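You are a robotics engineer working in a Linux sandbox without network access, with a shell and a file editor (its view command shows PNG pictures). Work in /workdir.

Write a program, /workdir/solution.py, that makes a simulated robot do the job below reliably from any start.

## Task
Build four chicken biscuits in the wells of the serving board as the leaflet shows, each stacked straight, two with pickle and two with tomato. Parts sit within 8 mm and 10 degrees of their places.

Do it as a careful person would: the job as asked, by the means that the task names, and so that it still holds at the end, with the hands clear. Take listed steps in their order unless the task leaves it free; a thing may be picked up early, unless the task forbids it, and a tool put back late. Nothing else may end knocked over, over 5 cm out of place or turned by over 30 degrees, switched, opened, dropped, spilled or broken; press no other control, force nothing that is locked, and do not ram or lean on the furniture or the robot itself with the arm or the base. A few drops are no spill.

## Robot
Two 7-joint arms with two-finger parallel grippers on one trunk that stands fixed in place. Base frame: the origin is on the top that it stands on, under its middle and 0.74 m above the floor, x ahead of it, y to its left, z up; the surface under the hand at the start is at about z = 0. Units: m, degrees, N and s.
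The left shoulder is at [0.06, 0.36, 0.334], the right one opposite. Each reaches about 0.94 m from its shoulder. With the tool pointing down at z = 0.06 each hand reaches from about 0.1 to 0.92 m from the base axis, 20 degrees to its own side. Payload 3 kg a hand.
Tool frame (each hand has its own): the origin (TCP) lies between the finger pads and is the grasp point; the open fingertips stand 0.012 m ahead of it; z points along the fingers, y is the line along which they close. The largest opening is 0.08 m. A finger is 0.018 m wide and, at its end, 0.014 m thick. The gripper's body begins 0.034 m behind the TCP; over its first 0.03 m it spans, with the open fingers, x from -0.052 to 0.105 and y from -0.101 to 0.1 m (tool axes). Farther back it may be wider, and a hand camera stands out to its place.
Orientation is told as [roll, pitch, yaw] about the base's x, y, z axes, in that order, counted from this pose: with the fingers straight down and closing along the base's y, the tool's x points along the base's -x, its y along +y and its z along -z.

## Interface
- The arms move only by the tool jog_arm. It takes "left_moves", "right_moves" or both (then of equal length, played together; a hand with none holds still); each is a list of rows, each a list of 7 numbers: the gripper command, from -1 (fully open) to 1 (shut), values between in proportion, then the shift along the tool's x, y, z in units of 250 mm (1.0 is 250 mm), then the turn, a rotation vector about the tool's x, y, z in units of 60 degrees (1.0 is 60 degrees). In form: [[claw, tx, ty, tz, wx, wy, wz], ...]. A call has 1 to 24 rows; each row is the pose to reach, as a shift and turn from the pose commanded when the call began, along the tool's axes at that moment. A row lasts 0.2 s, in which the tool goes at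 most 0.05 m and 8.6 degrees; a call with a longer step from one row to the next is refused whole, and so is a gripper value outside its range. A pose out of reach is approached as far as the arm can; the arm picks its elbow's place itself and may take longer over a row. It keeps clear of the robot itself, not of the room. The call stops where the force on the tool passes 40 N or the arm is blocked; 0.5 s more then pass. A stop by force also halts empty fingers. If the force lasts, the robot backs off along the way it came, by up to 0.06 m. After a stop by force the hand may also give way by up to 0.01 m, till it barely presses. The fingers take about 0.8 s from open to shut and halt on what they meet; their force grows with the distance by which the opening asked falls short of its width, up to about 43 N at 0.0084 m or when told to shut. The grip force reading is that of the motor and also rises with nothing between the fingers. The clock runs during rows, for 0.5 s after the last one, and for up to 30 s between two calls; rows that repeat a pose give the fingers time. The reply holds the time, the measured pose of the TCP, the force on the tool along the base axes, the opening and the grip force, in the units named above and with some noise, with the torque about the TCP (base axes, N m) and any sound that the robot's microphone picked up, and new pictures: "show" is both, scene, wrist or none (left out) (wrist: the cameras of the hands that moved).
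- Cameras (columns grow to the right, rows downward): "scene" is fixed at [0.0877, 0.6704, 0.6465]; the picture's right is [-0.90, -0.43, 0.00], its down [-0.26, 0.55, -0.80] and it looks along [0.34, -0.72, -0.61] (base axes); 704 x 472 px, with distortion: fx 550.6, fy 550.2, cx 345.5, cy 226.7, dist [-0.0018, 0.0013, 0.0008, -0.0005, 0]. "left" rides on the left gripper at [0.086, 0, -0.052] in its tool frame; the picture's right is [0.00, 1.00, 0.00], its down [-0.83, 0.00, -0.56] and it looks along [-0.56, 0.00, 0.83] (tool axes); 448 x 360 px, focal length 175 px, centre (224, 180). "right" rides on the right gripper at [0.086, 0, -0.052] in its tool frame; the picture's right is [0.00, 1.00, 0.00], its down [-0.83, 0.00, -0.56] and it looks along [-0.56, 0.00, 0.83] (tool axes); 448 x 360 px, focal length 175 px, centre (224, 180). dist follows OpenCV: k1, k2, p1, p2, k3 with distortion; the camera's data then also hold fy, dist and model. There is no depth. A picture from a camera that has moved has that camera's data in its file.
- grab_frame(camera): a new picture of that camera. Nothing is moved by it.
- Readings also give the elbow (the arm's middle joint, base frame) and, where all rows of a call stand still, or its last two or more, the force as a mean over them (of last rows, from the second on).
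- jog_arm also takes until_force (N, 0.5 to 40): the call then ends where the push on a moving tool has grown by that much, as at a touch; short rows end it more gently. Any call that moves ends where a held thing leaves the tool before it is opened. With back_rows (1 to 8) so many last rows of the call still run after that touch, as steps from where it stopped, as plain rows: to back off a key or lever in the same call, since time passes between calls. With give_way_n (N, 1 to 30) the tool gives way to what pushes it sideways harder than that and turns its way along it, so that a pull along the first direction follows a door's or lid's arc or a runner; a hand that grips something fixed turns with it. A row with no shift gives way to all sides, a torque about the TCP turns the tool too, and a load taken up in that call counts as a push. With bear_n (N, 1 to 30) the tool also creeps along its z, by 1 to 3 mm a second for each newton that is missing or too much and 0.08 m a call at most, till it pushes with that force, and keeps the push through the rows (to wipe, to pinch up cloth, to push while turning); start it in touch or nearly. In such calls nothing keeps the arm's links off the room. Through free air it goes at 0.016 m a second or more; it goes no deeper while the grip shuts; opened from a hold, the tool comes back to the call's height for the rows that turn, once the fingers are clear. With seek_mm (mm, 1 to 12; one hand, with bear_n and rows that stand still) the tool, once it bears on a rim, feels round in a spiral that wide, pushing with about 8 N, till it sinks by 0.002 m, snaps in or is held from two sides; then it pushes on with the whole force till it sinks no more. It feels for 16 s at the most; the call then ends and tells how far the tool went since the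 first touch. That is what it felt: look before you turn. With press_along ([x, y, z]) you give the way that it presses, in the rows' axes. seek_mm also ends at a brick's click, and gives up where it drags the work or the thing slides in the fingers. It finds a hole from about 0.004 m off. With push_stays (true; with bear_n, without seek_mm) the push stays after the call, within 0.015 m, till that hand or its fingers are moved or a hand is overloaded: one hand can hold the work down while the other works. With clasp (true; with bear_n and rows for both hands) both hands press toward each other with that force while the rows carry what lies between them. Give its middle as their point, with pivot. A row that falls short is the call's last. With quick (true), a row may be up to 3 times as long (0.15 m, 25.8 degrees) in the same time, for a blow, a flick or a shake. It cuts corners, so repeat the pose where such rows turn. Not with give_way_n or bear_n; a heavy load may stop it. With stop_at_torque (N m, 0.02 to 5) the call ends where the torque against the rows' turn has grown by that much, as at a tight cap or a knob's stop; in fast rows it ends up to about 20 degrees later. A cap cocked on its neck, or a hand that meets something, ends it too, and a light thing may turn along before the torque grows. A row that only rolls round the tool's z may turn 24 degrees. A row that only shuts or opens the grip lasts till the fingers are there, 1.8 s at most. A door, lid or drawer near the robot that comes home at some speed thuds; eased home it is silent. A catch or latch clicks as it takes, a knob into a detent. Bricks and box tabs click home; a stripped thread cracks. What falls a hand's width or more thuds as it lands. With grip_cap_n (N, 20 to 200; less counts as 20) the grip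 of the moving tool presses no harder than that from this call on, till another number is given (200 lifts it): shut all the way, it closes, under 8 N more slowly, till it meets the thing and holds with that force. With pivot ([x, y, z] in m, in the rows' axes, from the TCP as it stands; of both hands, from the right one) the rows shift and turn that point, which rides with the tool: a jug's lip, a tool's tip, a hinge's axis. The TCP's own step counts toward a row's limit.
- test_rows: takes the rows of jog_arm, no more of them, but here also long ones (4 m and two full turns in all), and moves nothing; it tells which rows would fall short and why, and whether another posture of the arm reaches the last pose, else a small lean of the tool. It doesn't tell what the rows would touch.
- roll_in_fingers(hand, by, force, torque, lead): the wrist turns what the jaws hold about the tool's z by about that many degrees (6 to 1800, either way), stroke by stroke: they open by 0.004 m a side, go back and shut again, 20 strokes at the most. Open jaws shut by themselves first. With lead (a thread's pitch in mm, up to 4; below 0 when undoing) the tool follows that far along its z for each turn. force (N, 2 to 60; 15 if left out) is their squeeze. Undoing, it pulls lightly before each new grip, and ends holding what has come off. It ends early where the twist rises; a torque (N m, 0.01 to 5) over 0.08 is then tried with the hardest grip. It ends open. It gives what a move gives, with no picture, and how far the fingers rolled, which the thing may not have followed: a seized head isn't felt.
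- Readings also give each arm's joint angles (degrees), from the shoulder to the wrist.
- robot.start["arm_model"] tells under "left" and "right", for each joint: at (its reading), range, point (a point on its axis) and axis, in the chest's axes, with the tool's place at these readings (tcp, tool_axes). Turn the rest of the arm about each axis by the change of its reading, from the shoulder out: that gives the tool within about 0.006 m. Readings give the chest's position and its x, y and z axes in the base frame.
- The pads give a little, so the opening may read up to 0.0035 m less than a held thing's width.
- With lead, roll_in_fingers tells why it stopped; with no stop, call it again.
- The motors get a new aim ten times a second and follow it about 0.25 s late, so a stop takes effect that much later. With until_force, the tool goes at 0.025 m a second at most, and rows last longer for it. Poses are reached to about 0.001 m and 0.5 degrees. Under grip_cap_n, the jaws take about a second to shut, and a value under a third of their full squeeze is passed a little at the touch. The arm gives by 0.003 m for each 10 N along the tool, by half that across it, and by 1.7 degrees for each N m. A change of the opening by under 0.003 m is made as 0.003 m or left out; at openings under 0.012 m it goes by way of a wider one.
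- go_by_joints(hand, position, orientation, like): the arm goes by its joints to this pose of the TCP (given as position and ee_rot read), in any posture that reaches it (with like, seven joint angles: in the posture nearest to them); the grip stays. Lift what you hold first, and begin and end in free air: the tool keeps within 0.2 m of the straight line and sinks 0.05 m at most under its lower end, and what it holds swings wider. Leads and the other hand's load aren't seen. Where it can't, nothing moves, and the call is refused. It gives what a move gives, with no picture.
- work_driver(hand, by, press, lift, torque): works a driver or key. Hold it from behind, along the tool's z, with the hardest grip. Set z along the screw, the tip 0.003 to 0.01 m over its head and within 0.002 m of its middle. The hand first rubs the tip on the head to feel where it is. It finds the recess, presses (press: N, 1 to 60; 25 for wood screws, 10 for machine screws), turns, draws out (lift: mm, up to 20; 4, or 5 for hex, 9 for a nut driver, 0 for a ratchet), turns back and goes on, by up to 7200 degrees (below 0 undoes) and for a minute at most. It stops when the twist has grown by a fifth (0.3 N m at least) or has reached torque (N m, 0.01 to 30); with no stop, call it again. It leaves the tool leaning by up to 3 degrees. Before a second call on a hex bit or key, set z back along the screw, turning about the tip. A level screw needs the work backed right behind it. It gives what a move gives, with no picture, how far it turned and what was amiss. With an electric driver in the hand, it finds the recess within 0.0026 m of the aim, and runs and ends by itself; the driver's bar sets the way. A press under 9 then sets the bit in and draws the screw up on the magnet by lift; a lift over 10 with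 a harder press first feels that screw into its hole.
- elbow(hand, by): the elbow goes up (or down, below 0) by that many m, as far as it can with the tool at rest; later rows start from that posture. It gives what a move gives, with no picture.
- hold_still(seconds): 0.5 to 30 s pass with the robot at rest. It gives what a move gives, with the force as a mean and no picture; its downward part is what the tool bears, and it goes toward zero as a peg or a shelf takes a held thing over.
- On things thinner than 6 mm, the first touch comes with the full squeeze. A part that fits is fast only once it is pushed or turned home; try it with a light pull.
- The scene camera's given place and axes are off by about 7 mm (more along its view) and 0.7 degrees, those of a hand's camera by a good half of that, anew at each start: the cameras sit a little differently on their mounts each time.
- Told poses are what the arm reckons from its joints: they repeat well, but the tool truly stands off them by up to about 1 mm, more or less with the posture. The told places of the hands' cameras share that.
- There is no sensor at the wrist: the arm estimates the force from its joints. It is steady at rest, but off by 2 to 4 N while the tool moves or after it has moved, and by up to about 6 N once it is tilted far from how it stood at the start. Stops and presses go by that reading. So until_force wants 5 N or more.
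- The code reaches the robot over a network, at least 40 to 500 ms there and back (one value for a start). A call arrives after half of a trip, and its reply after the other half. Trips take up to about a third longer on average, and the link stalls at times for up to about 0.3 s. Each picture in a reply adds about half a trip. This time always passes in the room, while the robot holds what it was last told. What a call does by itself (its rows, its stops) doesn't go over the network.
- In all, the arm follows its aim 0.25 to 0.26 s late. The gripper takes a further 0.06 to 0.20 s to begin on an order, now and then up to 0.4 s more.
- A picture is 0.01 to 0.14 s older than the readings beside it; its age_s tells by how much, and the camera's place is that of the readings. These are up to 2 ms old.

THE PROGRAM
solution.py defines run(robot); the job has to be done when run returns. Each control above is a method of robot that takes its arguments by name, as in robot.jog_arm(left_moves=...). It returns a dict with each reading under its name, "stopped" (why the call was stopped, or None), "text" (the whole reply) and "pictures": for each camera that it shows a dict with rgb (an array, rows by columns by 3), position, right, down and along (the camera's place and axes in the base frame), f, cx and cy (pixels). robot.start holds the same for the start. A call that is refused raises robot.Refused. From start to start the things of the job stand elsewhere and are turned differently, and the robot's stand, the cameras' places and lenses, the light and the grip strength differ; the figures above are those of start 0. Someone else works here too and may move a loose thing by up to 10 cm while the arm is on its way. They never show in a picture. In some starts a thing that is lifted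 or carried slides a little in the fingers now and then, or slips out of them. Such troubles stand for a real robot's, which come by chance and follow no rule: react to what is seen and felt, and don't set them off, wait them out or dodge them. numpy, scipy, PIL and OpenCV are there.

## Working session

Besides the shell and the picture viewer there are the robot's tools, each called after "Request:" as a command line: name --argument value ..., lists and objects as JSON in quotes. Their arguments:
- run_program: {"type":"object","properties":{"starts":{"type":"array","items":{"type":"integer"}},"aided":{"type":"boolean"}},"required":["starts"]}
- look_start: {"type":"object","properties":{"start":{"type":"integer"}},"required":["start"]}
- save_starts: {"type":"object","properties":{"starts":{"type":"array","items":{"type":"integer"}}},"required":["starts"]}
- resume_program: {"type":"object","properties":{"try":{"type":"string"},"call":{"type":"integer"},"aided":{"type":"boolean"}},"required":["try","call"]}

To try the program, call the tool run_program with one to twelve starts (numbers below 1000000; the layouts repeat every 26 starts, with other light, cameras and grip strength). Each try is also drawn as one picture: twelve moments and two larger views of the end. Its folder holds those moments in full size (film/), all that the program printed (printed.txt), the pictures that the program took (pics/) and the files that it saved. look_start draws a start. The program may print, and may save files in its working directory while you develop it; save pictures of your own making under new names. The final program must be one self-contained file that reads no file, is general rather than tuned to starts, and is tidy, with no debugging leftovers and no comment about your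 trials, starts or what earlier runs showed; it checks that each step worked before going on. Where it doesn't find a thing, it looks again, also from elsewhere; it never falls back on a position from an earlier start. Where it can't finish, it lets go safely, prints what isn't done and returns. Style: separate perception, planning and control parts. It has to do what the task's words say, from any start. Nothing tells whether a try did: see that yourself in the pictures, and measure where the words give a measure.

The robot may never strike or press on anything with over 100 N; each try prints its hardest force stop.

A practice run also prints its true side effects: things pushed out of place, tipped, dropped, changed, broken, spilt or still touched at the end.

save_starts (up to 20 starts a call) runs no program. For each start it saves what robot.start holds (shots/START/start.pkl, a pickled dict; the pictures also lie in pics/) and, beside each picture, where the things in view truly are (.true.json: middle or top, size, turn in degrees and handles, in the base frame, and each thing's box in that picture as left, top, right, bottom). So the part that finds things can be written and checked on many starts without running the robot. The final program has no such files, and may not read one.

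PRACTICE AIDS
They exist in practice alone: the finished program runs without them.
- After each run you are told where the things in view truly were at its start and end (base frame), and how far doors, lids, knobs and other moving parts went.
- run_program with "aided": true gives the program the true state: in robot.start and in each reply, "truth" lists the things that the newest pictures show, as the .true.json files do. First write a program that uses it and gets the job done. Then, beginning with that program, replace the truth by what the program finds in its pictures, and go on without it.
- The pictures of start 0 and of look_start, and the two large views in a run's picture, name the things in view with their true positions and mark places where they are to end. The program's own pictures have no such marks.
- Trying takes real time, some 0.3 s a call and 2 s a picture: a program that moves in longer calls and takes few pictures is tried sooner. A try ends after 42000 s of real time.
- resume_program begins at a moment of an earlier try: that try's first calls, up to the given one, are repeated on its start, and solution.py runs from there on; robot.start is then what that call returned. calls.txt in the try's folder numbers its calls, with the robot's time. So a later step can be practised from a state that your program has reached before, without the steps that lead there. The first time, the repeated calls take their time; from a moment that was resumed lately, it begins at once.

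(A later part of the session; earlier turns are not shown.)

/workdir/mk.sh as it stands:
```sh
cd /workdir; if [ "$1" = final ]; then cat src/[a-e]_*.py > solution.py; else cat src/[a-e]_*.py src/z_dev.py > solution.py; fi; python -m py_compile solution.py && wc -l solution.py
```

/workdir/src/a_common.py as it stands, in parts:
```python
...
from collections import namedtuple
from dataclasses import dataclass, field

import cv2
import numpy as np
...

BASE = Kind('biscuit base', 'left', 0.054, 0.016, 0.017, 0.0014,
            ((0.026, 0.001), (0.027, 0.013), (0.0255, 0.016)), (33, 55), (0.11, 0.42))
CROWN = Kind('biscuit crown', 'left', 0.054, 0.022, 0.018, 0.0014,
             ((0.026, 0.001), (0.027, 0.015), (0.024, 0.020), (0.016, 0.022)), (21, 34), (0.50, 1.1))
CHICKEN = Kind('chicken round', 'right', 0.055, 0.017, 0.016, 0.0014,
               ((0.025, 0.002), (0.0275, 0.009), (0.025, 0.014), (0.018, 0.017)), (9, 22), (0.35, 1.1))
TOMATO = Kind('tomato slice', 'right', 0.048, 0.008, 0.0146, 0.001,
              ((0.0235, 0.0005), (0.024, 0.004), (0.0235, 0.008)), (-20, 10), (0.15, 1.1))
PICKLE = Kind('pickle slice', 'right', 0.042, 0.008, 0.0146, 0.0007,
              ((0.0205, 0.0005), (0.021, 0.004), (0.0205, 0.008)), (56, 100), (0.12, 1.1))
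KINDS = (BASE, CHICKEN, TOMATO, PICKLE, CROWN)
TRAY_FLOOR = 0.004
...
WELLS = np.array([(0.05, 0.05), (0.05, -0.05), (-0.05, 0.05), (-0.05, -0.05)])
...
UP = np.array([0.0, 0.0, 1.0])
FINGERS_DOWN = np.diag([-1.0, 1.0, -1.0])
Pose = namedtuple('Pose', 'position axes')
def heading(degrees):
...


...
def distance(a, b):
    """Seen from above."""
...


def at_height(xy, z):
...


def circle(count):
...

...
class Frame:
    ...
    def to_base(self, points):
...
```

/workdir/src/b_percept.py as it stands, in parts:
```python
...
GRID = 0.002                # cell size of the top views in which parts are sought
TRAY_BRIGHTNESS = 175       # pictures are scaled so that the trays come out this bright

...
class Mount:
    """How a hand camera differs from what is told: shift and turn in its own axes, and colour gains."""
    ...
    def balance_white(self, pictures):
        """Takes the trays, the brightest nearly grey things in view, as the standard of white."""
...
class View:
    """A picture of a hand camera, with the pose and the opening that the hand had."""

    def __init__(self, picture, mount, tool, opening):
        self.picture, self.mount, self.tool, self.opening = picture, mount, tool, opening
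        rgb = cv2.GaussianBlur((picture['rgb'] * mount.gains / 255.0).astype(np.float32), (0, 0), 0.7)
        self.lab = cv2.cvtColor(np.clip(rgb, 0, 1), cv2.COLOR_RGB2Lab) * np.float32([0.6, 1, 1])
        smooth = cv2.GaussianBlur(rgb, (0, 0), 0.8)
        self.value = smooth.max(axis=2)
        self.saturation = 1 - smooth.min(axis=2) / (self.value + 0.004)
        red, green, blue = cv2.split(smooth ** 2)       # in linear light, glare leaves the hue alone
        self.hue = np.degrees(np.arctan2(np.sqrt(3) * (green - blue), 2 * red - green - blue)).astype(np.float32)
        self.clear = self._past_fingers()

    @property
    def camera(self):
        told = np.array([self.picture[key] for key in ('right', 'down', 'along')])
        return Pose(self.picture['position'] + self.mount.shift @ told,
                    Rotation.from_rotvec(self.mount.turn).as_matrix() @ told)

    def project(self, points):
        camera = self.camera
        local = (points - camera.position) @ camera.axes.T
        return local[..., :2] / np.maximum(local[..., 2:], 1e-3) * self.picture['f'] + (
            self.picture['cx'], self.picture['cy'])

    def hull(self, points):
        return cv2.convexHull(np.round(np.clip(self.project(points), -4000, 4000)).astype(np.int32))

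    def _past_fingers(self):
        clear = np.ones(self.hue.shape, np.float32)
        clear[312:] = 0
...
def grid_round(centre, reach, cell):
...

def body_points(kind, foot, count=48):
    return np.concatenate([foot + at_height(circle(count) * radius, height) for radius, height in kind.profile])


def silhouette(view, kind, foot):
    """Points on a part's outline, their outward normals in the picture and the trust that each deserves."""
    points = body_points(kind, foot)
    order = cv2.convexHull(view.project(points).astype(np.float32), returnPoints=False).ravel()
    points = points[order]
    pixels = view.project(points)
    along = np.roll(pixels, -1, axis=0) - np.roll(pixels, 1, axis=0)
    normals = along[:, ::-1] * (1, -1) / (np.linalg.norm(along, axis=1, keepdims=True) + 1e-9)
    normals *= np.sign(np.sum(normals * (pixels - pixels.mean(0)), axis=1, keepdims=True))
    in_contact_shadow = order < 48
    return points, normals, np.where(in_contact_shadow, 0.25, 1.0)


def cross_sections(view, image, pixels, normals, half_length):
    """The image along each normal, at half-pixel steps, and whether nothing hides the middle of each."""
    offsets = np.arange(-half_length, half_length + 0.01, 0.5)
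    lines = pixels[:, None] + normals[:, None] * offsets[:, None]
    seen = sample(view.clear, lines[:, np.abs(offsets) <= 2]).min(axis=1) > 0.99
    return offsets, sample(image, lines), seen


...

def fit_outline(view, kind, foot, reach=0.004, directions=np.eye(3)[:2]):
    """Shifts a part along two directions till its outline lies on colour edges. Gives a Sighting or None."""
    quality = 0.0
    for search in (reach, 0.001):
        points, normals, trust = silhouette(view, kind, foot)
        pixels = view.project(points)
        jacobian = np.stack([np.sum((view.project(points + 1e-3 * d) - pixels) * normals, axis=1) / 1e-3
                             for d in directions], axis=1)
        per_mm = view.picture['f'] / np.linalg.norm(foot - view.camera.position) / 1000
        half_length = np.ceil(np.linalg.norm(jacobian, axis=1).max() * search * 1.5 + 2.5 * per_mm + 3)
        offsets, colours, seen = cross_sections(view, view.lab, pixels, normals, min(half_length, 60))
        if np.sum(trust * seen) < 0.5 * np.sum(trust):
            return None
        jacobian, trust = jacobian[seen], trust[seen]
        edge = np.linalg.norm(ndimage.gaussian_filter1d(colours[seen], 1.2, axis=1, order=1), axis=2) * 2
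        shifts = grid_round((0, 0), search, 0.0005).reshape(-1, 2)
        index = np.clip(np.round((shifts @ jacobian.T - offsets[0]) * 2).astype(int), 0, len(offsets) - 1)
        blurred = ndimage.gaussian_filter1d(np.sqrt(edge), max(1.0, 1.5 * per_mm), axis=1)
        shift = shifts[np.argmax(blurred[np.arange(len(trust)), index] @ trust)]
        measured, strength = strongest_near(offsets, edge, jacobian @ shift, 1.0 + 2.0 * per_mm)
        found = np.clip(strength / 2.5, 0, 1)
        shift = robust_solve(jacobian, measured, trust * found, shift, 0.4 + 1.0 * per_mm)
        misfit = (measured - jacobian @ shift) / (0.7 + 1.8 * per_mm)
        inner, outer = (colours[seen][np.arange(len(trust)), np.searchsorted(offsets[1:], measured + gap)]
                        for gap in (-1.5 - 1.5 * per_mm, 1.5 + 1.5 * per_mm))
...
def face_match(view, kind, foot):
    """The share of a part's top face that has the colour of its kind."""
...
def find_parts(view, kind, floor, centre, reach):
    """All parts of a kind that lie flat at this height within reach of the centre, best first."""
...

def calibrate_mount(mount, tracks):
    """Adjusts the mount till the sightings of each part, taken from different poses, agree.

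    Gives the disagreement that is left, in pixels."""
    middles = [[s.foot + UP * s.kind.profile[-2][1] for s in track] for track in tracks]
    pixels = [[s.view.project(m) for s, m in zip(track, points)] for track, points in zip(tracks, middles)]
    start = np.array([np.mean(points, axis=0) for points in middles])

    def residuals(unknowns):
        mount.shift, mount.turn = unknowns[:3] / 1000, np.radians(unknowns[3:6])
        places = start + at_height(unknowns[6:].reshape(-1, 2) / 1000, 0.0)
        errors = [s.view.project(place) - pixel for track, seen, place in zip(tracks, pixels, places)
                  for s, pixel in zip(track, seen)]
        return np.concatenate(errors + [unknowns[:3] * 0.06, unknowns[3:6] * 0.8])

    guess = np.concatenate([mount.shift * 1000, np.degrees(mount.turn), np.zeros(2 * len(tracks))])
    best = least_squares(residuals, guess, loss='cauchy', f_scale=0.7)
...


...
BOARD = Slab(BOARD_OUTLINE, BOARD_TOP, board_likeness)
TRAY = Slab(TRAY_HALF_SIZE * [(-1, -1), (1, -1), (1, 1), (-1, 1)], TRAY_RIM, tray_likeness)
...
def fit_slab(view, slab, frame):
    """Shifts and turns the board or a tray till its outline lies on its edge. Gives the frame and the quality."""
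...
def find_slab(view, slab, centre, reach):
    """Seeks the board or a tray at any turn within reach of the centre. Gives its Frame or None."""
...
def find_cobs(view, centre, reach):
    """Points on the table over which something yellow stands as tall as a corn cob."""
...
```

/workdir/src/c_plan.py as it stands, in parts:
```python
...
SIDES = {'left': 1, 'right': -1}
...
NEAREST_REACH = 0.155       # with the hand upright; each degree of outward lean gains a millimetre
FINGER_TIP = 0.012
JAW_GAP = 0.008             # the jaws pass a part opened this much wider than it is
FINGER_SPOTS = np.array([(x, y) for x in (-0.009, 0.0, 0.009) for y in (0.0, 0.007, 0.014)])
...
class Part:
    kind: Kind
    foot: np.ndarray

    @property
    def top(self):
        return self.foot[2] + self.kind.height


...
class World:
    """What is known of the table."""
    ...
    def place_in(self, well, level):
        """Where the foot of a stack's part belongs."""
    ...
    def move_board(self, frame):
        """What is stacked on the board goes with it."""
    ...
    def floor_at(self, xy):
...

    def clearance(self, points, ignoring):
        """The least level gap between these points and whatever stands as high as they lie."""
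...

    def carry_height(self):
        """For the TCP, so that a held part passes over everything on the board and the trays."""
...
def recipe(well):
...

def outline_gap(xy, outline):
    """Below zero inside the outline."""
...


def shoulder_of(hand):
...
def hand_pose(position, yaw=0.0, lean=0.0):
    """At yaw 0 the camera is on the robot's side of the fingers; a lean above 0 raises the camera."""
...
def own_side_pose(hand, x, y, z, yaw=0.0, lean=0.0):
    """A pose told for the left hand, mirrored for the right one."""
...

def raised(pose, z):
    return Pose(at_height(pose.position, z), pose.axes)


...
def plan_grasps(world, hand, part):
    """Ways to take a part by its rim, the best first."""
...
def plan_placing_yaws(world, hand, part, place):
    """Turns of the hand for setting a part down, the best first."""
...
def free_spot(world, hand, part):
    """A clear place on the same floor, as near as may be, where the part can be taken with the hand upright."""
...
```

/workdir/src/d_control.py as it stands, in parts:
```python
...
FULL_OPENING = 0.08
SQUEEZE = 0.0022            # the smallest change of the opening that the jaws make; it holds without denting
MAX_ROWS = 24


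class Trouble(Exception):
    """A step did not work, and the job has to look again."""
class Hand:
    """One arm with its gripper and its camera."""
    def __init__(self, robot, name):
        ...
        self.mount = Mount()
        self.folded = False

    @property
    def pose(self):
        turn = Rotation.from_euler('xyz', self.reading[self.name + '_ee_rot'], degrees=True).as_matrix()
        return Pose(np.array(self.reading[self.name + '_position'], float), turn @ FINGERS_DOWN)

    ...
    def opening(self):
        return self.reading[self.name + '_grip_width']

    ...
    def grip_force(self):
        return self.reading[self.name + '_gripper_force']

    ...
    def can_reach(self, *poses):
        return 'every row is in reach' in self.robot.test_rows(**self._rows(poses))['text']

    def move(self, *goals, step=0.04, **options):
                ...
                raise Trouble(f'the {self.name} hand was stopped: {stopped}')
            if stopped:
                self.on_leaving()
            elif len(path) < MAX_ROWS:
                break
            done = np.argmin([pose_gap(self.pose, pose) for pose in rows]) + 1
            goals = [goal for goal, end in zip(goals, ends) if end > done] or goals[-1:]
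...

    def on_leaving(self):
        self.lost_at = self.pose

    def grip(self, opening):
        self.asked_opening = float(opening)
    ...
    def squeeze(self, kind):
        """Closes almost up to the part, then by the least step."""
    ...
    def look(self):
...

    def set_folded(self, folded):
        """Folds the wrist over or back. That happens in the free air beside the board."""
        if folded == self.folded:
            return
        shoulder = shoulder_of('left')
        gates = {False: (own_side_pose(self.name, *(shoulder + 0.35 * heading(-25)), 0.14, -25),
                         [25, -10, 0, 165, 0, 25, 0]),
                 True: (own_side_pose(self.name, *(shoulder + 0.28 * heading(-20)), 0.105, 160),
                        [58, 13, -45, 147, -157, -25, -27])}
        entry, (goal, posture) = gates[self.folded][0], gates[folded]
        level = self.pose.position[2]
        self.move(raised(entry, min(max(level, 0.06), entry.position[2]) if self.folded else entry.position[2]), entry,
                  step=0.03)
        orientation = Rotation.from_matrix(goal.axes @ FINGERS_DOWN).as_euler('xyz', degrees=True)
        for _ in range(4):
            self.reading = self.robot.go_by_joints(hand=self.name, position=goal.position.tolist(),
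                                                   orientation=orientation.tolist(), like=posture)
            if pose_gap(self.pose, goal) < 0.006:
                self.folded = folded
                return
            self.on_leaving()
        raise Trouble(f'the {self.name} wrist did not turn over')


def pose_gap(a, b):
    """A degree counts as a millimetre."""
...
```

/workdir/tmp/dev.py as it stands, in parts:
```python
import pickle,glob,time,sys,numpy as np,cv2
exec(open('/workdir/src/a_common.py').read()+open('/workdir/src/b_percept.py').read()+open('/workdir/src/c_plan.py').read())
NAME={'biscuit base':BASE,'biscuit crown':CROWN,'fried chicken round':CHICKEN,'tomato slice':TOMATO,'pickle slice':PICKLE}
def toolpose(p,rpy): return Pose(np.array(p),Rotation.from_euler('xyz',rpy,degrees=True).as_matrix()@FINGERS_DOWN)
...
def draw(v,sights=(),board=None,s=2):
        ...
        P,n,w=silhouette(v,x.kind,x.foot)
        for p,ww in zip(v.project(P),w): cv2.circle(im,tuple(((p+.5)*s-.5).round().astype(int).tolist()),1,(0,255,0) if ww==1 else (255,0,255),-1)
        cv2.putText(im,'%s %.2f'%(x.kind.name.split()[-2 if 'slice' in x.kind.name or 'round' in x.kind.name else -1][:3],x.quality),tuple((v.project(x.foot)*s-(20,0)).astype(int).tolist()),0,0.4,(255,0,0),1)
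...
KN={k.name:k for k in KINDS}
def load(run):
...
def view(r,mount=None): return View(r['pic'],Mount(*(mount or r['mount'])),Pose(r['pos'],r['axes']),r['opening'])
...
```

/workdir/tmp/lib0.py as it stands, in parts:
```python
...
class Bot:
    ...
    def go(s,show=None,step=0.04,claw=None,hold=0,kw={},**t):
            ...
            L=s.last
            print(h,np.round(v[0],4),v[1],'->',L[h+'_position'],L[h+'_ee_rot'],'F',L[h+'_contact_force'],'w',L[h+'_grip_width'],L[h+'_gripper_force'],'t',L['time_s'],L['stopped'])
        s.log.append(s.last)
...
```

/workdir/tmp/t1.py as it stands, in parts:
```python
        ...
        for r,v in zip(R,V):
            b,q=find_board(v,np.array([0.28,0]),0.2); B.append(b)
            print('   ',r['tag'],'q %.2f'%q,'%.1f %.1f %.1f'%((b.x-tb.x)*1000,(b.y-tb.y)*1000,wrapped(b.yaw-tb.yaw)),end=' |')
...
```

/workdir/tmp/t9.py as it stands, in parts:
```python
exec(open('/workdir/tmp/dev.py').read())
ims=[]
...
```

```bash
cd /workdir && python - <<'EOF'
p='src/b_percept.py'; t=open(p).read()
old=t[t.index('def silhouette('):t.index('def cross_sections(')]
new='''def silhouette(view, kind, foot):
    """Points on a part's outline, their outward normals in the picture, and which lie on its lowest ring."""
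    points = body_points(kind, foot)
    order = cv2.convexHull(view.project(points).astype(np.float32), returnPoints=False).ravel()
    points = points[order]
    pixels = view.project(points)
    along = np.roll(pixels, -1, axis=0) - np.roll(pixels, 1, axis=0)
    normals = along[:, ::-1] * (1, -1) / (np.linalg.norm(along, axis=1, keepdims=True) + 1e-9)
    normals *= np.sign(np.sum(normals * (pixels - pixels.mean(0)), axis=1, keepdims=True))
    return points, normals, order < RING_POINTS


'''
t=t.replace(old,new)
t=t.replace('''def body_points(kind, foot, count=48):
    return np.concatenate([foot + at_height(circle(count) * radius, height) for radius, height in kind.profile])''','''def body_points(kind, foot):
    return np.concatenate([foot + at_height(circle(RING_POINTS) * radius, height) for radius, height in kind.profile])''')
t=t.replace("TRAY_BRIGHTNESS = 175 ","RING_POINTS = 48\nTRAY_BRIGHTNESS = 175 ")
t=t.replace('''def fit_outline(view, kind, foot, reach=0.004, directions=np.eye(3)[:2]):
    """Shifts a part along two directions till its outline lies on colour edges. Gives a Sighting or None."""
    quality = 0.0
    for search in (reach, 0.001):
        points, normals, trust = silhouette(view, kind, foot)
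''','''def fit_outline(view, kind, foot, reach=0.004, directions=np.eye(3)[:2], foot_trust=0.25):
    """Shifts a part along the directions till its outline lies on colour edges. Gives a Sighting or None.

    The edge at the foot of a lying part counts for little, since its shadow begins there."""
    quality = 0.0
    for search in (reach, 0.001):
        points, normals, at_foot = silhouette(view, kind, foot)
        trust = np.where(at_foot, foot_trust, 1.0)
''')
t=t.replace('''        shifts = grid_round((0, 0), search, 0.0005).reshape(-1, 2)
''','''        shifts = np.array(list(product(np.arange(-search, search + 1e-5, 0.0005), repeat=len(directions))))
''')
open(p,'w').write(t)
p='src/a_common.py'; t=open(p).read()
t=t.replace("from dataclasses import dataclass, field\n","from dataclasses import dataclass, field\nfrom itertools import product\n")
open(p,'w').write(t)
p='tmp/dev.py'; t=open(p).read()
t=t.replace("(0,255,0) if ww==1 else","(0,255,0) if not ww else")
t+='''
def truepart(r,k):
    T=[t for t in r['truth'] or [] if NAME.get(t['name']) is k]
    if not T: return None
    t=min(T,key=lambda t:np.linalg.norm(np.array(t['centre'])-r['pos'])); return np.array(t['centre'])-UP*k.height/2
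def mounts(R):
    M={}
    for h in SIDES:
        c=[r for r in R if r['hand']==h and r['tag'].startswith('calib')]
        m=Mount(); m.balance_white([r['pic'] for r in c[:3]]); last=[r for r in R if r['hand']==h][-1]['mount']; M[h]=(last[0],last[1],m.gains)
    return M
'''
open(p,'w').write(t)
EOF
cat > tmp/t10.py <<'EOF'
exec(open('/workdir/tmp/dev.py').read())
for run in ('019_start0','019_start6','019_start12','020_start0','020_start6','020_start12'):
    R=load(run); M=mounts(R)
    for r in R:
        if r['tag'] in ('bring:851','bring:862','bring:872','bring:883'):
            k=KN[r['kind']]; f=truepart(r,k)
            if f is None or np.linalg.norm(f-r['pos'])>0.03: 
                f=r['pos']+r['axes'][:,2]*k.grasp_height; tag='EMPTY'
                if r['n']>120: continue
            else: tag=''
            v=view(r,M[r['hand']]); o=[]
            for dx in (-0.005,0.005):
                s=fit_outline(v,k,f+dx*r['axes'][:,0],0.010,r['axes'].T[:1],1.0)
                o.append('%5.1f q%.2f'%((s.foot-f)@r['axes'][:,0]*1000,s.quality) if s else 'none')
            s2=fit_outline(v,k,f,0.005,r['axes'].T[[0,2]],1.0)
            print(run,r['n'],r['tag'][-3:],k.name[:9],o,((s2.foot-f)@r['axes']*1000).round(1)[[0,2]],'q%.2f'%s2.quality,'face %.2f'%face_match(v,k,f),tag)
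EOF
python tmp/t10.py
```

```text
019_start0 32 851 biscuit b [' -0.6 q0.78', ' -0.6 q0.78'] [-0.3 -0.4] q0.78 face 0.61 
019_start0 35 862 biscuit b [' -0.8 q0.83', ' -0.8 q0.85'] [ 0.9 -1.7] q0.86 face 0.60 
019_start0 54 851 biscuit b ['-14.1 q0.31', ' -7.1 q0.31'] [-1.1 -5.9] q0.31 face 0.23 EMPTY
019_start0 57 862 biscuit b ['  7.0 q0.36', '  7.4 q0.37'] [3.8 2.1] q0.37 face 0.34 EMPTY
019_start0 83 851 biscuit b ['-11.8 q0.34', ' -6.0 q0.31'] [ 3.1 -4.4] q0.36 face 0.25 EMPTY
019_start0 86 862 biscuit b ['  6.2 q0.38', '  6.1 q0.39'] [5.  0.9] q0.37 face 0.36 EMPTY
019_start0 112 851 biscuit b ['-13.2 q0.31', ' -6.2 q0.32'] [ 1.7 -3.6] q0.38 face 0.21 EMPTY
019_start0 115 862 biscuit b ['  6.0 q0.39', '  5.6 q0.40'] [4.4 0.9] q0.40 face 0.34 EMPTY
019_start0 262 851 chicken r [' -1.2 q0.85', ' -1.1 q0.85'] [ 0.  -0.8] q0.87 face 0.90 
019_start0 265 862 chicken r [' -1.0 q0.84', ' -1.1 q0.84'] [ 0.2 -0.9] q0.87 face 0.90 
019_start0 289 851 pickle sl [' -0.5 q0.94', ' -0.5 q0.94'] [-1.1  0.5] q0.95 face 1.00 
019_start0 292 862 pickle sl ['  0.3 q0.88', '  0.3 q0.88'] [0.1 0.1] q0.91 face 1.00 
019_start12 32 851 biscuit b ['  0.1 q0.84', '  0.1 q0.85'] [-0.5  0.5] q0.86 face 0.56 
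019_start12 35 862 biscuit b ['  0.6 q0.94', '  0.6 q0.94'] [ 0.8 -0.2] q0.94 face 0.52 
020_start0 32 872 biscuit b ['  0.4 q0.80', '  0.4 q0.80'] [0.1 0.3] q0.81 face 0.57 
020_start0 35 883 biscuit b ['  0.9 q0.87', '  0.9 q0.87'] [ 1.8 -0.9] q0.89 face 0.58 
020_start0 54 872 biscuit b [' -0.5 q0.91', ' -0.5 q0.91'] [ 0.4 -0.7] q0.94 face 0.68 
020_start0 57 883 biscuit b ['  0.3 q0.81', '  0.3 q0.81'] [ 1.2 -0.9] q0.80 face 0.52 
020_start0 81 872 biscuit b [' -0.7 q0.81', ' -0.7 q0.81'] [ 0.  -0.9] q0.83 face 0.29 
020_start0 86 883 biscuit b [' -0.5 q0.66', ' -0.5 q0.67'] [ 2.9 -4.2] q0.79 face 0.51 
020_start0 107 872 biscuit b [' -0.6 q0.88', ' -0.6 q0.88'] [-0.9  0.2] q0.88 face 0.13 
020_start6 32 872 biscuit b ['  1.8 q0.81', '  1.8 q0.81'] [0.8 0.9] q0.83 face 0.53 
020_start6 35 883 biscuit b ['  0.8 q0.99', '  0.8 q0.99'] [0.4 0.3] q0.99 face 0.47 
020_start6 57 872 biscuit b ['  0.2 q0.89', '  0.2 q0.89'] [0.  0.2] q0.89 face 0.44 
020_start6 60 883 biscuit b ['  1.0 q0.94', '  1.0 q0.94'] [0.7 0.2] q0.94 face 0.45 
020_start6 84 872 biscuit b ['  1.2 q0.88', '  1.2 q0.88'] [0.5 0.6] q0.89 face 0.20 
020_start6 89 883 biscuit b ['  0.9 q0.92', '  0.9 q0.92'] [-0.   0.9] q0.93 face 0.37 
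020_start6 110 872 biscuit b ['  1.3 q0.94', '  1.3 q0.94'] [0.3 0.9] q0.98 face 0.08 
020_start6 115 883 biscuit b ['  0.7 q0.95', '  0.7 q0.95'] [0.5 0.2] q0.95 face 0.39 
020_start6 139 872 chicken r [' -0.2 q0.90', ' -0.2 q0.90'] [-0.6  0.3] q0.91 face 0.83 
020_start6 142 883 chicken r [' -0.8 q0.87', ' -0.8 q0.87'] [-0.3 -0.5] q0.88 face 0.82 
020_start6 164 872 chicken r [' -1.2 q0.95', ' -1.2 q0.95'] [-1.4  0.2] q0.95 face 0.81 
020_start6 167 883 chicken r ['  0.1 q0.72', '  0.1 q0.72'] [ 6.4 -7.3] q0.81 face 0.80 
020_start6 194 872 chicken r [' -2.1 q0.91', ' -2.1 q0.90'] [-2.3  0.1] q0.91 face 0.86 
020_start12 32 872 biscuit b [' -0.1 q0.86', ' -0.1 q0.86'] [-0.6  0.4] q0.86 face 0.58 
020_start12 35 883 biscuit b [' -0.1 q0.92', ' -0.1 q0.92'] [ 0.5 -0.5] q0.92 face 0.53 
020_start12 56 872 biscuit b [' -0.5 q0.90', ' -0.5 q0.90'] [-1.5  0.8] q0.90 face 0.19 
```

```bash
cd /workdir && python - <<'EOF'
p='src/b_percept.py'; t=open(p).read()
t=t.replace('''def calibrate_mount(mount, tracks):''','''def find_held(view, kind, offset):
    """Where a part sits in the fingers, as its foot in the tool's axes. None if they hold nothing."""
    tool = view.tool
    fit = fit_outline(view, kind, tool.position + tool.axes @ offset, 0.010, tool.axes.T[:1], foot_trust=1.0)
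    if fit is None or fit.quality < 0.5:
        return None
    return (fit.foot - tool.position) @ tool.axes


def meeting_point(sightings):
    """The foot on which sightings from different places agree best, and the worst miss."""
    lift = UP * sightings[0].kind.profile[-2][1]
    cameras = np.array([s.view.camera.position for s in sightings])
    rays = np.array([s.foot + lift for s in sightings]) - cameras
    rays /= np.linalg.norm(rays, axis=1, keepdims=True)
    across = np.eye(3) - rays[:, :, None] * rays[:, None, :]
    point = np.linalg.lstsq(across.sum(axis=0), np.einsum('nij,nj->i', across, cameras), rcond=None)[0]
    return point - lift, np.linalg.norm(np.einsum('nij,nj->ni', across, point - cameras), axis=1).max()


def locate_parts(views, kind, centre, reach):
    """The feet of all parts of a kind that at least two of the views show, at any height, best first."""
    sightings = [s for view in views for floor in (TRAY_FLOOR, 0.035)
                 for s in find_parts(view, kind, floor, centre, reach)]
    guesses = []
    for first, second in combinations(sightings, 2):
        if first.view is not second.view:
            foot, miss = meeting_point([first, second])
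            if miss < 0.003 and -0.008 < foot[2] < 0.075 and all(np.linalg.norm(foot - g) > 0.006 for g in guesses):
                guesses.append(foot)
    rated = []
    for guess in guesses:
        fits = [fit for fit in (fit_outline(view, kind, guess, 0.002) for view in views)
                if fit and fit.quality > 0.5 and face_match(fit.view, kind, fit.foot) > 0.5]
        if len(fits) > 1:
            rated.append((sum(fit.quality for fit in fits), meeting_point(fits)[0]))
    feet = []
    for _, foot in sorted(rated, key=lambda pair: -pair[0]):
        if all(distance(foot, other) > kind.diameter / 3 for other in feet):
            feet.append(foot)
    return feet


def calibrate_mount(mount, tracks):''')
t=t.replace('''def calibrate_mount(mount, tracks):''','''def group_sightings(sightings):
    """One list for each part."""
    tracks = []
    for sighting in sightings:
        track = next((t for t in tracks if t[0].kind is sighting.kind and distance(t[0].foot, sighting.foot) < 0.025), None)
        if track:
            track.append(sighting)
        else:
            tracks.append([sighting])
    return tracks


def calibrate_mount(mount, tracks):''')
open(p,'w').write(t)
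p='src/a_common.py'; t=open(p).read()
t=t.replace("import product","import combinations, product")
open(p,'w').write(t)

p='src/c_plan.py'; t=open(p).read()
t=t.replace('''    kind: Kind
    foot: np.ndarray

''','''    kind: Kind
    foot: np.ndarray
    placings: int = 0

''')
t=t.replace('''    def clearance(self, points, ignoring):''','''    def settled(self, foot):
        """The foot with the exact height of what it lies on, if it lies flat on something known."""
        heights = [self.floor_at(foot)] + [part.top for part in self.parts
                                           if distance(part.foot, foot) < part.kind.diameter / 2]
        nearest = min(heights, key=lambda height: abs(height - foot[2]))
        return at_height(foot, nearest) if foot[2] < nearest + 0.0035 else foot

    def remove(self, part):
        for group in [self.loose] + self.stacks:
            if part in group:
                group.remove(part)

    def clearance(self, points, ignoring):''')
t=t.replace('''def outline_gap(xy, outline):''','''def next_move(world):
    """The part to take next and its well: (None, well) if no part is known for it, None if all is built."""
    for well, stack in enumerate(world.stacks):
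        if stack and stack[-1].placings < 3 and not covered(world, stack[-1]):
            if distance(stack[-1].foot, world.place_in(well, len(stack) - 1)) > STRAIGHT_WITHIN:
                return stack[-1], well
    level = min(len(stack) for stack in world.stacks)
    if level == LAYERS:
        return None
    wells = [well for well, stack in enumerate(world.stacks) if len(stack) == level]
    shoulder = shoulder_of(recipe(0)[level].hand)
    wells.sort(key=lambda well: -distance(world.place_in(well, level), shoulder))
    for well in wells:
        if not any(part.kind is recipe(well)[level] for part in world.loose):
            return None, well
    parts = [part for part in world.loose if any(part.kind is recipe(well)[level] for well in wells)]
    part = max(parts, key=lambda part: (part.foot[2] > TRAY_FLOOR and part.foot[2], distance(part.foot, shoulder)))
    return part, next(well for well in wells if recipe(well)[level] is part.kind)


def covered(world, part):
    """Whether a loose part lies on this one."""
    return any(other.foot[2] > part.foot[2] and distance(other.foot, part.foot) < 0.045 for other in world.loose)


def outline_gap(xy, outline):''')
t=t.replace("FINGER_TIP = 0.012\n","STRAIGHT_WITHIN = 0.004     # a part farther from its place than this is set again\nLAYERS = 4\nFINGER_TIP = 0.012\n")
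t=t.replace('''def raised(pose, z):''','''def tool_at(start, hand, joints):
    """The pose of the tool at these joint angles."""
    model = start['arm_model'][hand]
    position, axes = np.array(model['tcp']), np.array(model['tool_axes']).T
    for index in reversed(range(len(joints))):
        point, axis = np.array(model['point'][index]), np.array(model['axis'][index])
        turn = Rotation.from_rotvec(axis * (joints[index] - model['at'][index]), degrees=True).as_matrix()
        position, axes = point + turn @ (position - point), turn @ axes
    chest = np.array(start['chest axes']).T
    return Pose(start['chest position'] + chest @ position, chest @ axes)


def pose_gap(a, b):
    """A degree counts as a millimetre."""
    turn = Rotation.from_matrix(a.axes.T @ b.axes).magnitude()
    return float(np.linalg.norm(a.position - b.position) + np.degrees(turn) / 1000)


def raised(pose, z):''')
open(p,'w').write(t)

p='src/d_control.py'; t=open(p).read()
t=t[:t.index('    def set_folded(')]+'''    def set_folded(self, folded):
        """Folds the wrist over or back. That happens in the free air beside the board."""
        if folded == self.folded:
            return
        entry = tool_at(self.robot.start, self.name, WRIST_GATES[self.folded])
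        level = np.clip(self.pose.position[2], 0.06, entry.position[2]) if self.folded else entry.position[2]
        self.move(raised(entry, level), entry, step=0.03)
        self.take_posture(WRIST_GATES[folded])

    def take_posture(self, joints, splits=3):
        """Goes by the joints; a way that is refused is tried again in two halves."""
        goal = tool_at(self.robot.start, self.name, joints)
        orientation = Rotation.from_matrix(goal.axes @ FINGERS_DOWN).as_euler('xyz', degrees=True)
        try:
            for _ in range(3):
                self.reading = self.robot.go_by_joints(hand=self.name, position=goal.position.tolist(),
                                                       orientation=orientation.tolist(), like=joints.tolist())
                if pose_gap(self.pose, goal) < 0.006:
                    return
        except self.robot.Refused:
            if splits:
                self.take_posture((self.joints + joints) / 2, splits - 1)
                return self.take_posture(joints, splits - 1)
        raise Trouble(f'the {self.name} wrist did not turn over')
'''
t=t.replace("MAX_ROWS = 24\n","""MAX_ROWS = 24
# Joint angles between which the wrist is folded over (True) and back (False).
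WRIST_GATES = {False: np.array([25.0, -10, 0, 165, 0, 25, 0]), True: np.array([58.0, 13, -45, 147, -157, -25, -27])}
""")
t=t.replace("        self.folded = False\n","")
t=t.replace('''    @property
    def opening(self):''','''    @property
    def joints(self):
        return np.array(self.reading[self.name + '_joint angles'], float)

    @property
    def folded(self):
        return bool(abs(self.joints[4]) > 90)

    @property
    def opening(self):''')
t=t.replace('''            if stopped:
                self.on_leaving()
            elif len(path) < MAX_ROWS:
                break
''','''            if not stopped and len(path) < MAX_ROWS:
                break
''')
t=t.replace('''    def on_leaving(self):
        self.lost_at = self.pose

''','')
open(p,'w').write(t)
EOF
cat > src/e_job.py <<'EOF'


# ======================================================================================================
# The job
# ======================================================================================================

# Poses of the left hand as x, y, z, yaw and lean; those of the right hand are their mirror images.
PARK = (0.40, 0.38, 0.25)
TRAY_VIEW = (0.34, 0.26, 0.19, 0, 30)
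BOARD_VIEW = (0.34, 0.02, 0.19, 0, 30)
CALIBRATION_VIEWS = (TRAY_VIEW, (0.37, 0.30, 0.13, 45, 20), (0.33, 0.20, 0.13, -55, 20), BOARD_VIEW)
SURVEY_VIEWS = (TRAY_VIEW, (0.38, 0.16, 0.19, 0, 30), BOARD_VIEW, (0.38, -0.07, 0.19, 0, 30))
FURTHER_VIEWS = ((0.40, 0.42, 0.24, 20, 30), (0.36, 0.30, 0.26, 0, 38), (0.40, 0.20, 0.26, -20, 15),
                 (0.32, 0.10, 0.24, -30, 36), (0.38, -0.03, 0.26, -20, 20))
HOVER = 0.036               # over the grasp
GUARD_FORCE = 10
MAX_SETBACKS = 16


class Job:
    def __init__(self, robot):
        self.hands = {name: Hand(robot, name) for name in SIDES}
        self.world = World()
        self.active = None      # the hand that is out of its parking place
        self.held = None        # the part in its fingers, and where its foot is in the tool's axes

    def use(self, name):
        """Gives this hand, once the other one has made room."""
        if self.active and self.active.name != name:
            self.park(self.active)
        self.active = self.hands[name]
        return self.active

    def park(self, hand):
        hand.set_folded(False)
        pose = own_side_pose(hand.name, *PARK)
        hand.move(raised(pose, max(PARK[2], hand.pose.position[2])), pose, step=0.045)

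    def travel(self, hand, goal, step=0.04):
        """Up, across and down to a pose in the free air."""
        height = 0.06 if hand.folded else self.world.carry_height()
        here = hand.pose
        goals = [raised(here, height)] if here.position[2] < height - 0.005 else []
        if goal.position[2] < height - 0.005 or (hand.folded and here.position[2] > height + 0.005):
            goals += [raised(here, height)] * hand.folded + [raised(goal, height)]
        hand.move(*goals, goal, step=step)

    # ---------------------------------------------------------------------------------------- looking

    def look_from(self, hand, pose):
        hand.set_folded(False)
        self.travel(hand, own_side_pose(hand.name, *pose))
        return hand.look()

    def calibrate(self, hand):
        """Corrects the hand's camera by the parts on its tray, and takes stock of that side."""
        views = [self.look_from(hand, pose) for pose in CALIBRATION_VIEWS]
        hand.mount.balance_white([view.picture for view in views[:3]])
        views = [View(view.picture, hand.mount, view.tool, view.opening) for view in views]
        centre = np.array([0.3, 0.25 * SIDES[hand.name]])
        for _ in range(3):
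            tracks = group_sightings([s for view in views for kind in KINDS if kind.hand == hand.name
                                      for s in find_parts(view, kind, TRAY_FLOOR, centre, 0.28) if s.quality > 0.65])
            calibrate_mount(hand.mount, [track for track in tracks if len(track) > 1])
        self.world.trays[hand.name] = find_slab(views[0], TRAY, centre, 0.15)
        if hand.name == 'right':
            self.world.cobs = find_cobs(views[0], centre, 0.35)
        self.find_board(hand, views[-1])
        self.note_loose(hand, views)

    def find_board(self, hand, view=None):
        for pose in (BOARD_VIEW,) + FURTHER_VIEWS[:1:-1]:
            view = view or self.look_from(hand, pose)
            board = find_slab(view, BOARD, np.array([0.28, 0.0]), 0.2)
            if board:
                self.world.move_board(board)
                return view
            view = None
        raise Trouble('the board was not found')

    def note_loose(self, hand, views):
        """Replaces what is known of the loose parts of this hand's kinds."""
        world = self.world
        kinds = [kind for kind in KINDS if kind.hand == hand.name]
        world.loose = [part for part in world.loose if part.kind not in kinds]
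        centre = np.array([0.3, 0.12 * SIDES[hand.name]])
        found = [(kind, foot) for kind in kinds for foot in locate_parts(views, kind, centre, 0.4)]
        for kind, foot in sorted(found, key=lambda pair: pair[1][2]):
            if all(distance(foot, part.foot) > 0.02 or abs(foot[2] - part.foot[2]) > 0.007 for part in world.parts):
                world.loose.append(Part(kind, world.settled(foot)))

    def survey(self, hand, poses=SURVEY_VIEWS):
        hand.grip(FULL_OPENING)
        views = [self.look_from(hand, pose) for pose in poses]
        self.find_board(hand, views[poses.index(BOARD_VIEW)])
        self.note_loose(hand, views)
        self.check_stacks(views)

    def check_stacks(self, views):
        """Notes where the top part of each stack is; one that is not there is struck off."""
        world = self.world
        for stack in world.stacks:
            if stack and not covered(world, stack[-1]):
                top = stack[-1]
                sightings = [s for view in views for s in find_parts(view, top.kind, top.foot[2], top.foot, 0.02)]
                if sightings:
                    top.foot = np.median([s.foot for s in sightings], axis=0)
                else:
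                    stack.pop()

    def inspect_board(self, hand):
        self.check_stacks([self.find_board(hand)])

    # ---------------------------------------------------------------------------------------- handling

    def choose_grasp(self, hand, part):
        grasps = plan_grasps(self.world, hand.name, part)
        if grasps:
            hand.set_folded(grasps[0].folded)
        for grasp in grasps[:60]:
            pose = hand_pose(part.foot + grasp.offset, grasp.yaw, grasp.lean)
            if hand.can_reach(raised(pose, pose.position[2] + HOVER), pose):
                return grasp
        raise Trouble(f'a {part.kind.name} is out of reach')

    def aim_at(self, hand, part):
        """Hovers over the part till it and its neighbours are seen where they are thought to be. Gives the grasp."""
        world, kind = self.world, part.kind
        for _ in range(4):
            grasp = self.choose_grasp(hand, part)
            hand.asked_opening = kind.diameter + JAW_GAP
            self.travel(hand, hand_pose(part.foot + grasp.offset + UP * HOVER, grasp.yaw, grasp.lean))
            view = hand.look()
            sightings = find_parts(view, kind, part.foot[2], part.foot, 0.02)
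            if not sightings:
                raise Trouble(f'a {kind.name} is no longer where it was')
            moved, part.foot = distance(sightings[0].foot, part.foot), sightings[0].foot
            newcomers = [Part(s.kind, s.foot) for other in KINDS if other.hand == hand.name
                         for s in find_parts(view, other, TRAY_FLOOR, part.foot, 0.085)
                         if s.quality > 0.7 and all(distance(s.foot, known.foot) > 0.015 for known in world.parts)
                         and part.foot[2] <= TRAY_FLOOR]
            world.loose += newcomers
            if moved < 0.006 and not newcomers:
                return grasp
        raise Trouble(f'a {kind.name} does not lie still')

    def pick(self, hand, part):
        """Takes the part and lifts it a little. Gives the grasp."""
        kind = part.kind
        grasp = self.aim_at(hand, part)
        pose = hand_pose(part.foot + grasp.offset, grasp.yaw, grasp.lean)
        hand.move(raised(pose, part.top + FINGER_TIP + 0.008))
        hand.move(pose, step=0.005, until_force=GUARD_FORCE)
        hand.squeeze(kind)
        self.world.remove(part)
        self.held = part, -grasp.offset @ pose.axes
        hand.move(raised(pose, pose.position[2] + HOVER), step=0.012)
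        return grasp

    def check_hold(self, hand):
        """Notes where the held part sits now. Gives the view."""
        part, offset = self.held
        kind = part.kind
        view = hand.look()
        offset = find_held(view, kind, offset)
        if offset is None or (hand.grip_force < 0.6
                              and face_match(view, kind, view.tool.position + view.tool.axes @ offset) < 0.7):
            self.held = None
            raise Trouble(f'a {kind.name} slipped out of the fingers')
        self.held = part, offset
        return view

    def set_down(self, hand, place, axes):
        """Lowers the held part onto the place, lets go and rises."""
        part, offset = self.held
        pose = Pose(place - axes @ offset, axes)
        hand.move(raised(pose, max(hand.pose.position[2], pose.position[2] + HOVER)), step=0.02)
        hand.move(raised(pose, pose.position[2] + 0.012), step=0.02)
        try:
            hand.move(raised(pose, pose.position[2] + 0.0005), step=0.004, until_force=GUARD_FORCE)
        except Trouble:
            if hand.pose.position[2] > pose.position[2] + 0.007:
                raise
        hand.grip(part.kind.diameter + JAW_GAP)
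        self.held, part.foot = None, place
        hand.move(raised(pose, pose.position[2] + HOVER), step=0.015)

    def put_aside(self, hand):
        """Lays the held part on a clear spot nearby."""
        part = self.held[0]
        spot = free_spot(self.world, hand.name, part)
        self.set_down(hand, spot, hand.pose.axes)
        self.world.loose.append(part)

    def hover_over(self, hand, well):
        """Brings the held part to where the camera sees its place. Gives that pose."""
        world = self.world
        part, offset = self.held
        place = world.place_in(well, len(world.stacks[well]))
        for yaw in plan_placing_yaws(world, hand.name, part, place):
            axes = hand_pose(place, yaw).axes
            pose = Pose(place - axes @ offset, axes)
            over = Pose(pose.position + at_height(heading(yaw) * 0.025, 0.045), axes)
            if hand.can_reach(over, pose):
                self.travel(hand, over, step=0.03)
                return over
        raise Trouble('a well is out of reach')

    def place(self, hand, well):
        world = self.world
        part, stack = self.held[0], world.stacks[well]
        hand.set_folded(False)
        for _ in range(3):
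            over = self.hover_over(hand, well)
            if self.well_confirmed(self.check_hold(hand), well):
                break
            self.find_board(hand)
        else:
            raise Trouble('a well is not as expected')
        place = world.place_in(well, len(stack))
        self.set_down(hand, place, over.axes)
        hand.move(over)
        sightings = find_parts(hand.look(), part.kind, place[2], place, 0.02)
        if not sightings:
            raise Trouble(f'a {part.kind.name} is not on its stack')
        part.foot = sightings[0].foot
        part.placings += 1
        stack.append(part)

    def well_confirmed(self, view, well):
        """Whether the view shows the well, or the top of its stack, where it is thought to be."""
        world = self.world
        if world.stacks[well]:
            top = world.stacks[well][-1]
            return any(distance(s.foot, top.foot) < 0.005 for s in find_parts(view, top.kind, top.foot[2], top.foot, 0.02))
        board, quality = fit_slab(view, BOARD, world.board)
        return quality > 0.5 and distance(board.to_base(WELLS[well]), world.place_in(well, 0)) < 0.005

    def bring(self, hand, part, well):
        if self.pick(hand, part).lean:
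            self.put_aside(hand)
            self.pick(hand, part)
        self.check_hold(hand)
        self.place(hand, well)

    # ---------------------------------------------------------------------------------------- the whole

    def recover(self):
        hand = self.active
        if self.held:
            raise SystemExit('held')
        hand.grip(max(hand.opening + 0.004, hand.asked_opening))
        hand.move(raised(hand.pose, max(hand.pose.position[2], 0.06 if hand.folded else self.world.carry_height())), step=0.015)
        self.survey(hand)

    def build(self):
        """Moves parts till a look at the board shows all stacks finished."""
        world = self.world
        inspected = 0
        searches = 0
        while True:
            move = next_move(world)
            level = min(len(stack) for stack in world.stacks)
            if level != inspected and (move is None or move[0] is None or move[0] in world.loose):
                inspected = level
                self.inspect_board(self.active)
            elif move is None:
                return
            elif move[0] is None:
                searches += 1
                if searches > 2:
                    raise SystemExit('missing')
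                hand = self.use(recipe(move[1])[level].hand)
                self.survey(hand, SURVEY_VIEWS + FURTHER_VIEWS)
            else:
                self.bring(self.use(move[0].kind.hand), *move)

    def note(self, trouble):
        print(trouble)

    def do(self):
        for hand in self.hands.values():
            self.park(hand)
        for name in ('right', 'left'):
            self.calibrate(self.use(name))
        for _ in range(MAX_SETBACKS):
            try:
                self.build()
                break
            except Trouble as trouble:
                self.note(trouble)
                self.recover()
        self.park(self.active)


def run(robot):
    Job(robot).do()
EOF
cat > src/z_dev.py <<'EOF'


# ---------------- development recorder (not part of the final program)
import pickle as _pk, sys as _sys, traceback as _tb
_out = open('out.txt', 'w')
def say(*a): print(*a, file=_out, flush=True)
_REC = []; _JOB = []
_TN = {'biscuit base': BASE, 'biscuit crown': CROWN, 'fried chicken round': CHICKEN, 'tomato slice': TOMATO, 'pickle slice': PICKLE}
def _chain(n=5):
    who = _sys._getframe(2); chain = []
    while who and len(chain) < n: chain.append(who.f_code.co_name); who = who.f_back
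    return chain
class _Spy:
    def __init__(s, r): s._r = r; s.start = r.start; s.Refused = r.Refused; s.n = 0; s.t = 0; s.truth = None; s.sq = []
    def __getattr__(s, name):
        f = getattr(s._r, name)
        def call(**k):
            s.n += 1; chain = _chain()
            try: L = f(**k)
            except s.Refused as e:
                say('  !! call', s.n, name, 'REFUSED', str(e)[:100]); raise
            s.t = L.get('time_s', s.t)
            if L.get('truth') is not None and L.get('pictures'): s.truth = L['truth']
            if name == 'jog_arm' and 'squeeze' in chain: s.sq += ['%.1f/%.1f' % (L[h + '_grip_width'] * 1000, L[h + '_gripper_force']) for h in SIDES if h + '_moves' in k]
            odd = [x for x in L if 'reach' in x or 'sound' in x]
            if name != 'test_rows' and (L.get('stopped') or odd):
                h = k.get('hand') or [x for x in k if 'moves' in x][0].split('_')[0]
                say('  !! call', s.n, name, '<'.join(chain), 't', s.t, str(L.get('stopped')).split('; the commanded')[0], [(x, L[x]) for x in odd], L.get(h + '_position'), L.get(h + '_contact_force'), L.get(h + '_gripper_force'))
            return L
        return call
_photo = Hand.photograph
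def _photograph(self):
    res = _photo(self); spy = self.robot; job = _JOB[0]
    who = _sys._getframe(2); tag = who.f_code.co_name + '<' + who.f_back.f_code.co_name; pose = res[1]
    part = who.f_locals.get('part'); kind = part.kind if isinstance(part, Part) else None
    w = job.world
    _REC.append(dict(n=spy.n, t=spy.t, tag=tag, hand=self.name, pic=dict(res[0], rgb=cv2.imencode('.jpg', res[0]['rgb'], [cv2.IMWRITE_JPEG_QUALITY, 98, cv2.IMWRITE_JPEG_SAMPLING_FACTOR, cv2.IMWRITE_JPEG_SAMPLING_FACTOR_444])[1]), pos=pose.position, axes=pose.axes, opening=res[2], truth=spy.truth,
                     kind=getattr(kind, 'name', None), mount=(self.mount.shift, self.mount.turn, self.mount.gains), F=self.grip_force, q=self.joints,
                     held=job.held and job.held[1], board=w.board and (w.board.x, w.board.y, w.board.yaw), trays={k: v and (v.x, v.y, v.yaw) for k, v in w.trays.items()},
                     loose=[(p.kind.name, p.foot) for p in w.loose], stacks=[[(p.kind.name, p.foot) for p in s] for s in w.stacks]))
    msg = ''
    T = [t for t in spy.truth or [] if t['name'] in _TN and (kind is None or _TN[t['name']] is kind)]
    if T and kind:
        t = min(T, key=lambda t: np.linalg.norm(np.array(t['centre']) - pose.position))
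        rel = (np.array(t['centre']) - UP * kind.height / 2 - pose.position) @ pose.axes * 1000
        msg = '%s %s rel %s tilt %s' % (kind.name[-8:], t['centre'], rel.round(1).tolist(), t['tilt'])
        if not np.allclose(t['size'], (kind.diameter, kind.diameter, kind.height), atol=0.0011): msg += ' size %s' % t['size']
    say('   ', spy.n, tag, 't %.0f' % spy.t, self.name[0], pose.position.round(4).tolist(), 'w', res[2], 'F', self.grip_force, msg, ' '.join(spy.sq)); spy.sq = []
    return res
Hand.photograph = _photograph
Job.note = lambda self, e: say('TROUBLE', self.hands['left'].robot.n, e)
def _wrap(cls, name, after):
    f = getattr(cls, name)
    def g(self, *a, **k):
        r = f(self, *a, **k); after(self, r, *a, **k); return r
    g.__code__ = g.__code__.replace(co_name='~' + name); setattr(cls, name, g)
_wrap(Job, '__init__', lambda self, r, robot: _JOB.append(self))
_wrap(Job, 'choose_grasp', lambda self, g, hand, part: say('  grasp', part.kind.name, part.foot.round(4).tolist(), 'r %.3f' % distance(part.foot, shoulder_of(hand.name)), 'off %.0f yaw %.0f lean %.0f fold %d cost %.2f' % (np.hypot(*g.offset[:2]) * 1000, g.yaw, g.lean, g.folded, g.cost)))
_wrap(Job, 'check_hold', lambda self, r, hand: say('      held', (self.held[1] * 1000).round(1).tolist()))
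_wrap(Job, 'place', lambda self, r, hand, well: say('      placed', well, self.world.stacks[well][-1].foot.round(4).tolist(), 'off %.1f' % (1000 * distance(self.world.stacks[well][-1].foot, self.world.place_in(well, 0)))))
_wrap(Job, 'find_board', lambda self, r, *a: say('  board %.4f %.4f %.1f' % (self.world.board.x, self.world.board.y, self.world.board.yaw)))
_wrap(Job, 'note_loose', lambda self, r, hand, views: say('  loose', [(p.kind.name[-8:], p.foot.round(3).tolist()) for p in self.world.loose if p.kind.hand == hand.name]))
_wrap(Job, 'check_stacks', lambda self, r, views: say('  stacks', [(len(s), s and round(1000 * distance(s[-1].foot, self.world.place_in(w, 0)), 1)) for w, s in enumerate(self.world.stacks)]))
_wrap(Job, 'well_confirmed', lambda self, r, view, well: r or say('  UNCONFIRMED', well))
_run = run
def run(robot):
    try: _run(_Spy(robot))
    except BaseException: say(_tb.format_exc())
    _pk.dump(_REC, open('rec.pkl', 'wb'))
EOF
sh mk.sh && cat > tmp/t11.py <<'EOF'
exec(open('/workdir/tmp/dev.py').read())
import kin
s=pickle.load(open('/workdir/shots/0/start.pkl','rb'))
for h in SIDES:
  for q in ([25.0, -10, 0, 165, 0, 25, 0],[58.0, 13, -45, 147, -157, -25, -27]):
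    p=tool_at(s,h,np.array(q)); print(h,p.position.round(3),Rotation.from_matrix(p.axes@FINGERS_DOWN).as_euler('xyz',degrees=True).round(1))
for run in ('019_start0','020_start6'):
    R=load(run); M=mounts(R)
    for h in SIDES:
        rs=[r for r in R if r['hand']==h and r['tag'].startswith('calib')]; V=[view(r,M[h]) for r in rs]
        for k in KINDS:
            if k.hand!=h: continue
            t0=time.time(); F=locate_parts(V,k,np.array([0.3,0.12*SIDES[h]]),0.4)
            T=np.array([t['centre'] for r in rs for t in r['truth'] if NAME.get(t['name']) is k])-UP*k.height/2
            print(run,k.name,'%.1fs'%(time.time()-t0),[((f-T[np.argmin(np.linalg.norm(T-f,axis=1))])*1000).round(1).tolist() for f in F])
EOF
cd tmp && python t11.py
```

```text
1203 solution.py
left [0.378 0.212 0.139] [ -0.   0. -25.]
left [0.327 0.265 0.107] [  0.3   0.5 160.2]
right [ 0.379 -0.211  0.139] [ 0.  0. 25.]
right [ 0.327 -0.264  0.107] [  -0.3    0.5 -160.2]
019_start0 biscuit base 1.2s [[-0.4, 0.5, 1.7], [-1.0, 0.4, 1.4], [-0.7, 0.8, 1.8], [-2.5, 2.5, 6.8]]
019_start0 biscuit crown 1.2s [[0.2, -0.2, -0.0], [-0.2, 0.5, -0.3], [0.2, 0.0, -1.2], [66.7, -6.3, 4.4]]
019_start0 chicken round 1.1s [[-1.5, -0.2, -0.4], [-0.6, 0.7, -0.3], [-1.2, 0.8, -0.6], [-2.0, -0.2, 0.2], [76.5, 2.9, -137.7]]
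019_start0 tomato slice 1.1s [[-1.3, 0.2, 0.3], [-0.9, 0.2, -0.3]]
019_start0 pickle slice 1.1s [[-0.8, 0.3, -0.7], [0.5, 1.1, 1.3]]
020_start6 biscuit base 1.2s [[-0.5, -0.5, 0.1], [-0.5, 0.2, 0.7], [-0.3, 0.0, -0.2], [-0.4, -0.6, 1.3]]
020_start6 biscuit crown 1.1s [[69.8, -0.9, -1.0], [-0.8, -0.9, 0.0], [0.1, -1.5, 0.1], [0.4, -1.2, -0.4]]
020_start6 chicken round 1.1s [[-0.3, -0.3, -0.2], [-0.2, -0.2, -0.4], [-3.4, -1.9, 3.5], [1.5, 0.9, 0.4]]
020_start6 tomato slice 1.0s [[-1.0, -0.2, 0.0], [-0.9, -0.6, -0.8]]
020_start6 pickle slice 1.1s [[-1.1, 0.1, -0.3], [-0.6, 0.3, 0.0]]
```

```bash
cd /workdir && python - <<'EOF'
p='src/b_percept.py'; t=open(p).read()
t=t.replace('''        if len(fits) > 1:
            rated.append(''','''        if len(fits) > 1 and np.linalg.norm(meeting_point(fits)[0] - guess) < 0.012:
            rated.append(''')
open(p,'w').write(t)
p='src/c_plan.py'; t=open(p).read()
old=t[t.index('    def settled('):t.index('    def remove(')]
t=t.replace(old,'''    def settled(self, kind, foot):
        """The foot with the exact height of the floor, unless the part lies on something else."""
        floor = self.floor_at(foot)
        rim = at_height(foot[:2] + circle(16) * (kind.diameter / 2 - 0.003), floor + 0.004)
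        leeway = 0.0075 if self.clearance(rim, None) > 0 else 0.002
        return at_height(foot, floor) if foot[2] < floor + leeway else foot

    def count_missing(self, kind):
        needed = sum(recipe(well).count(kind) for well in range(len(WELLS)))
        return needed - sum(part.kind is kind for part in self.parts)

''')
open(p,'w').write(t)
p='src/e_job.py'; t=open(p).read()
old=t[t.index('        found = [(kind, foot)'):t.index('    def survey(')]
t=t.replace(old,'''        found = []
        for kind in kinds:
            feet = [foot for foot in locate_parts(views, kind, centre, 0.4)
                    if all(np.linalg.norm(foot - part.foot) > 0.012 for part in world.parts if part.kind is kind)]
            found += [(kind, foot) for foot in feet[:world.count_missing(kind)]]
        for kind, foot in sorted(found, key=lambda pair: pair[1][2]):
            world.loose.append(Part(kind, world.settled(kind, foot)))

''')
open(p,'w').write(t)
EOF
sh mk.sh
```

```text
1210 solution.py
```

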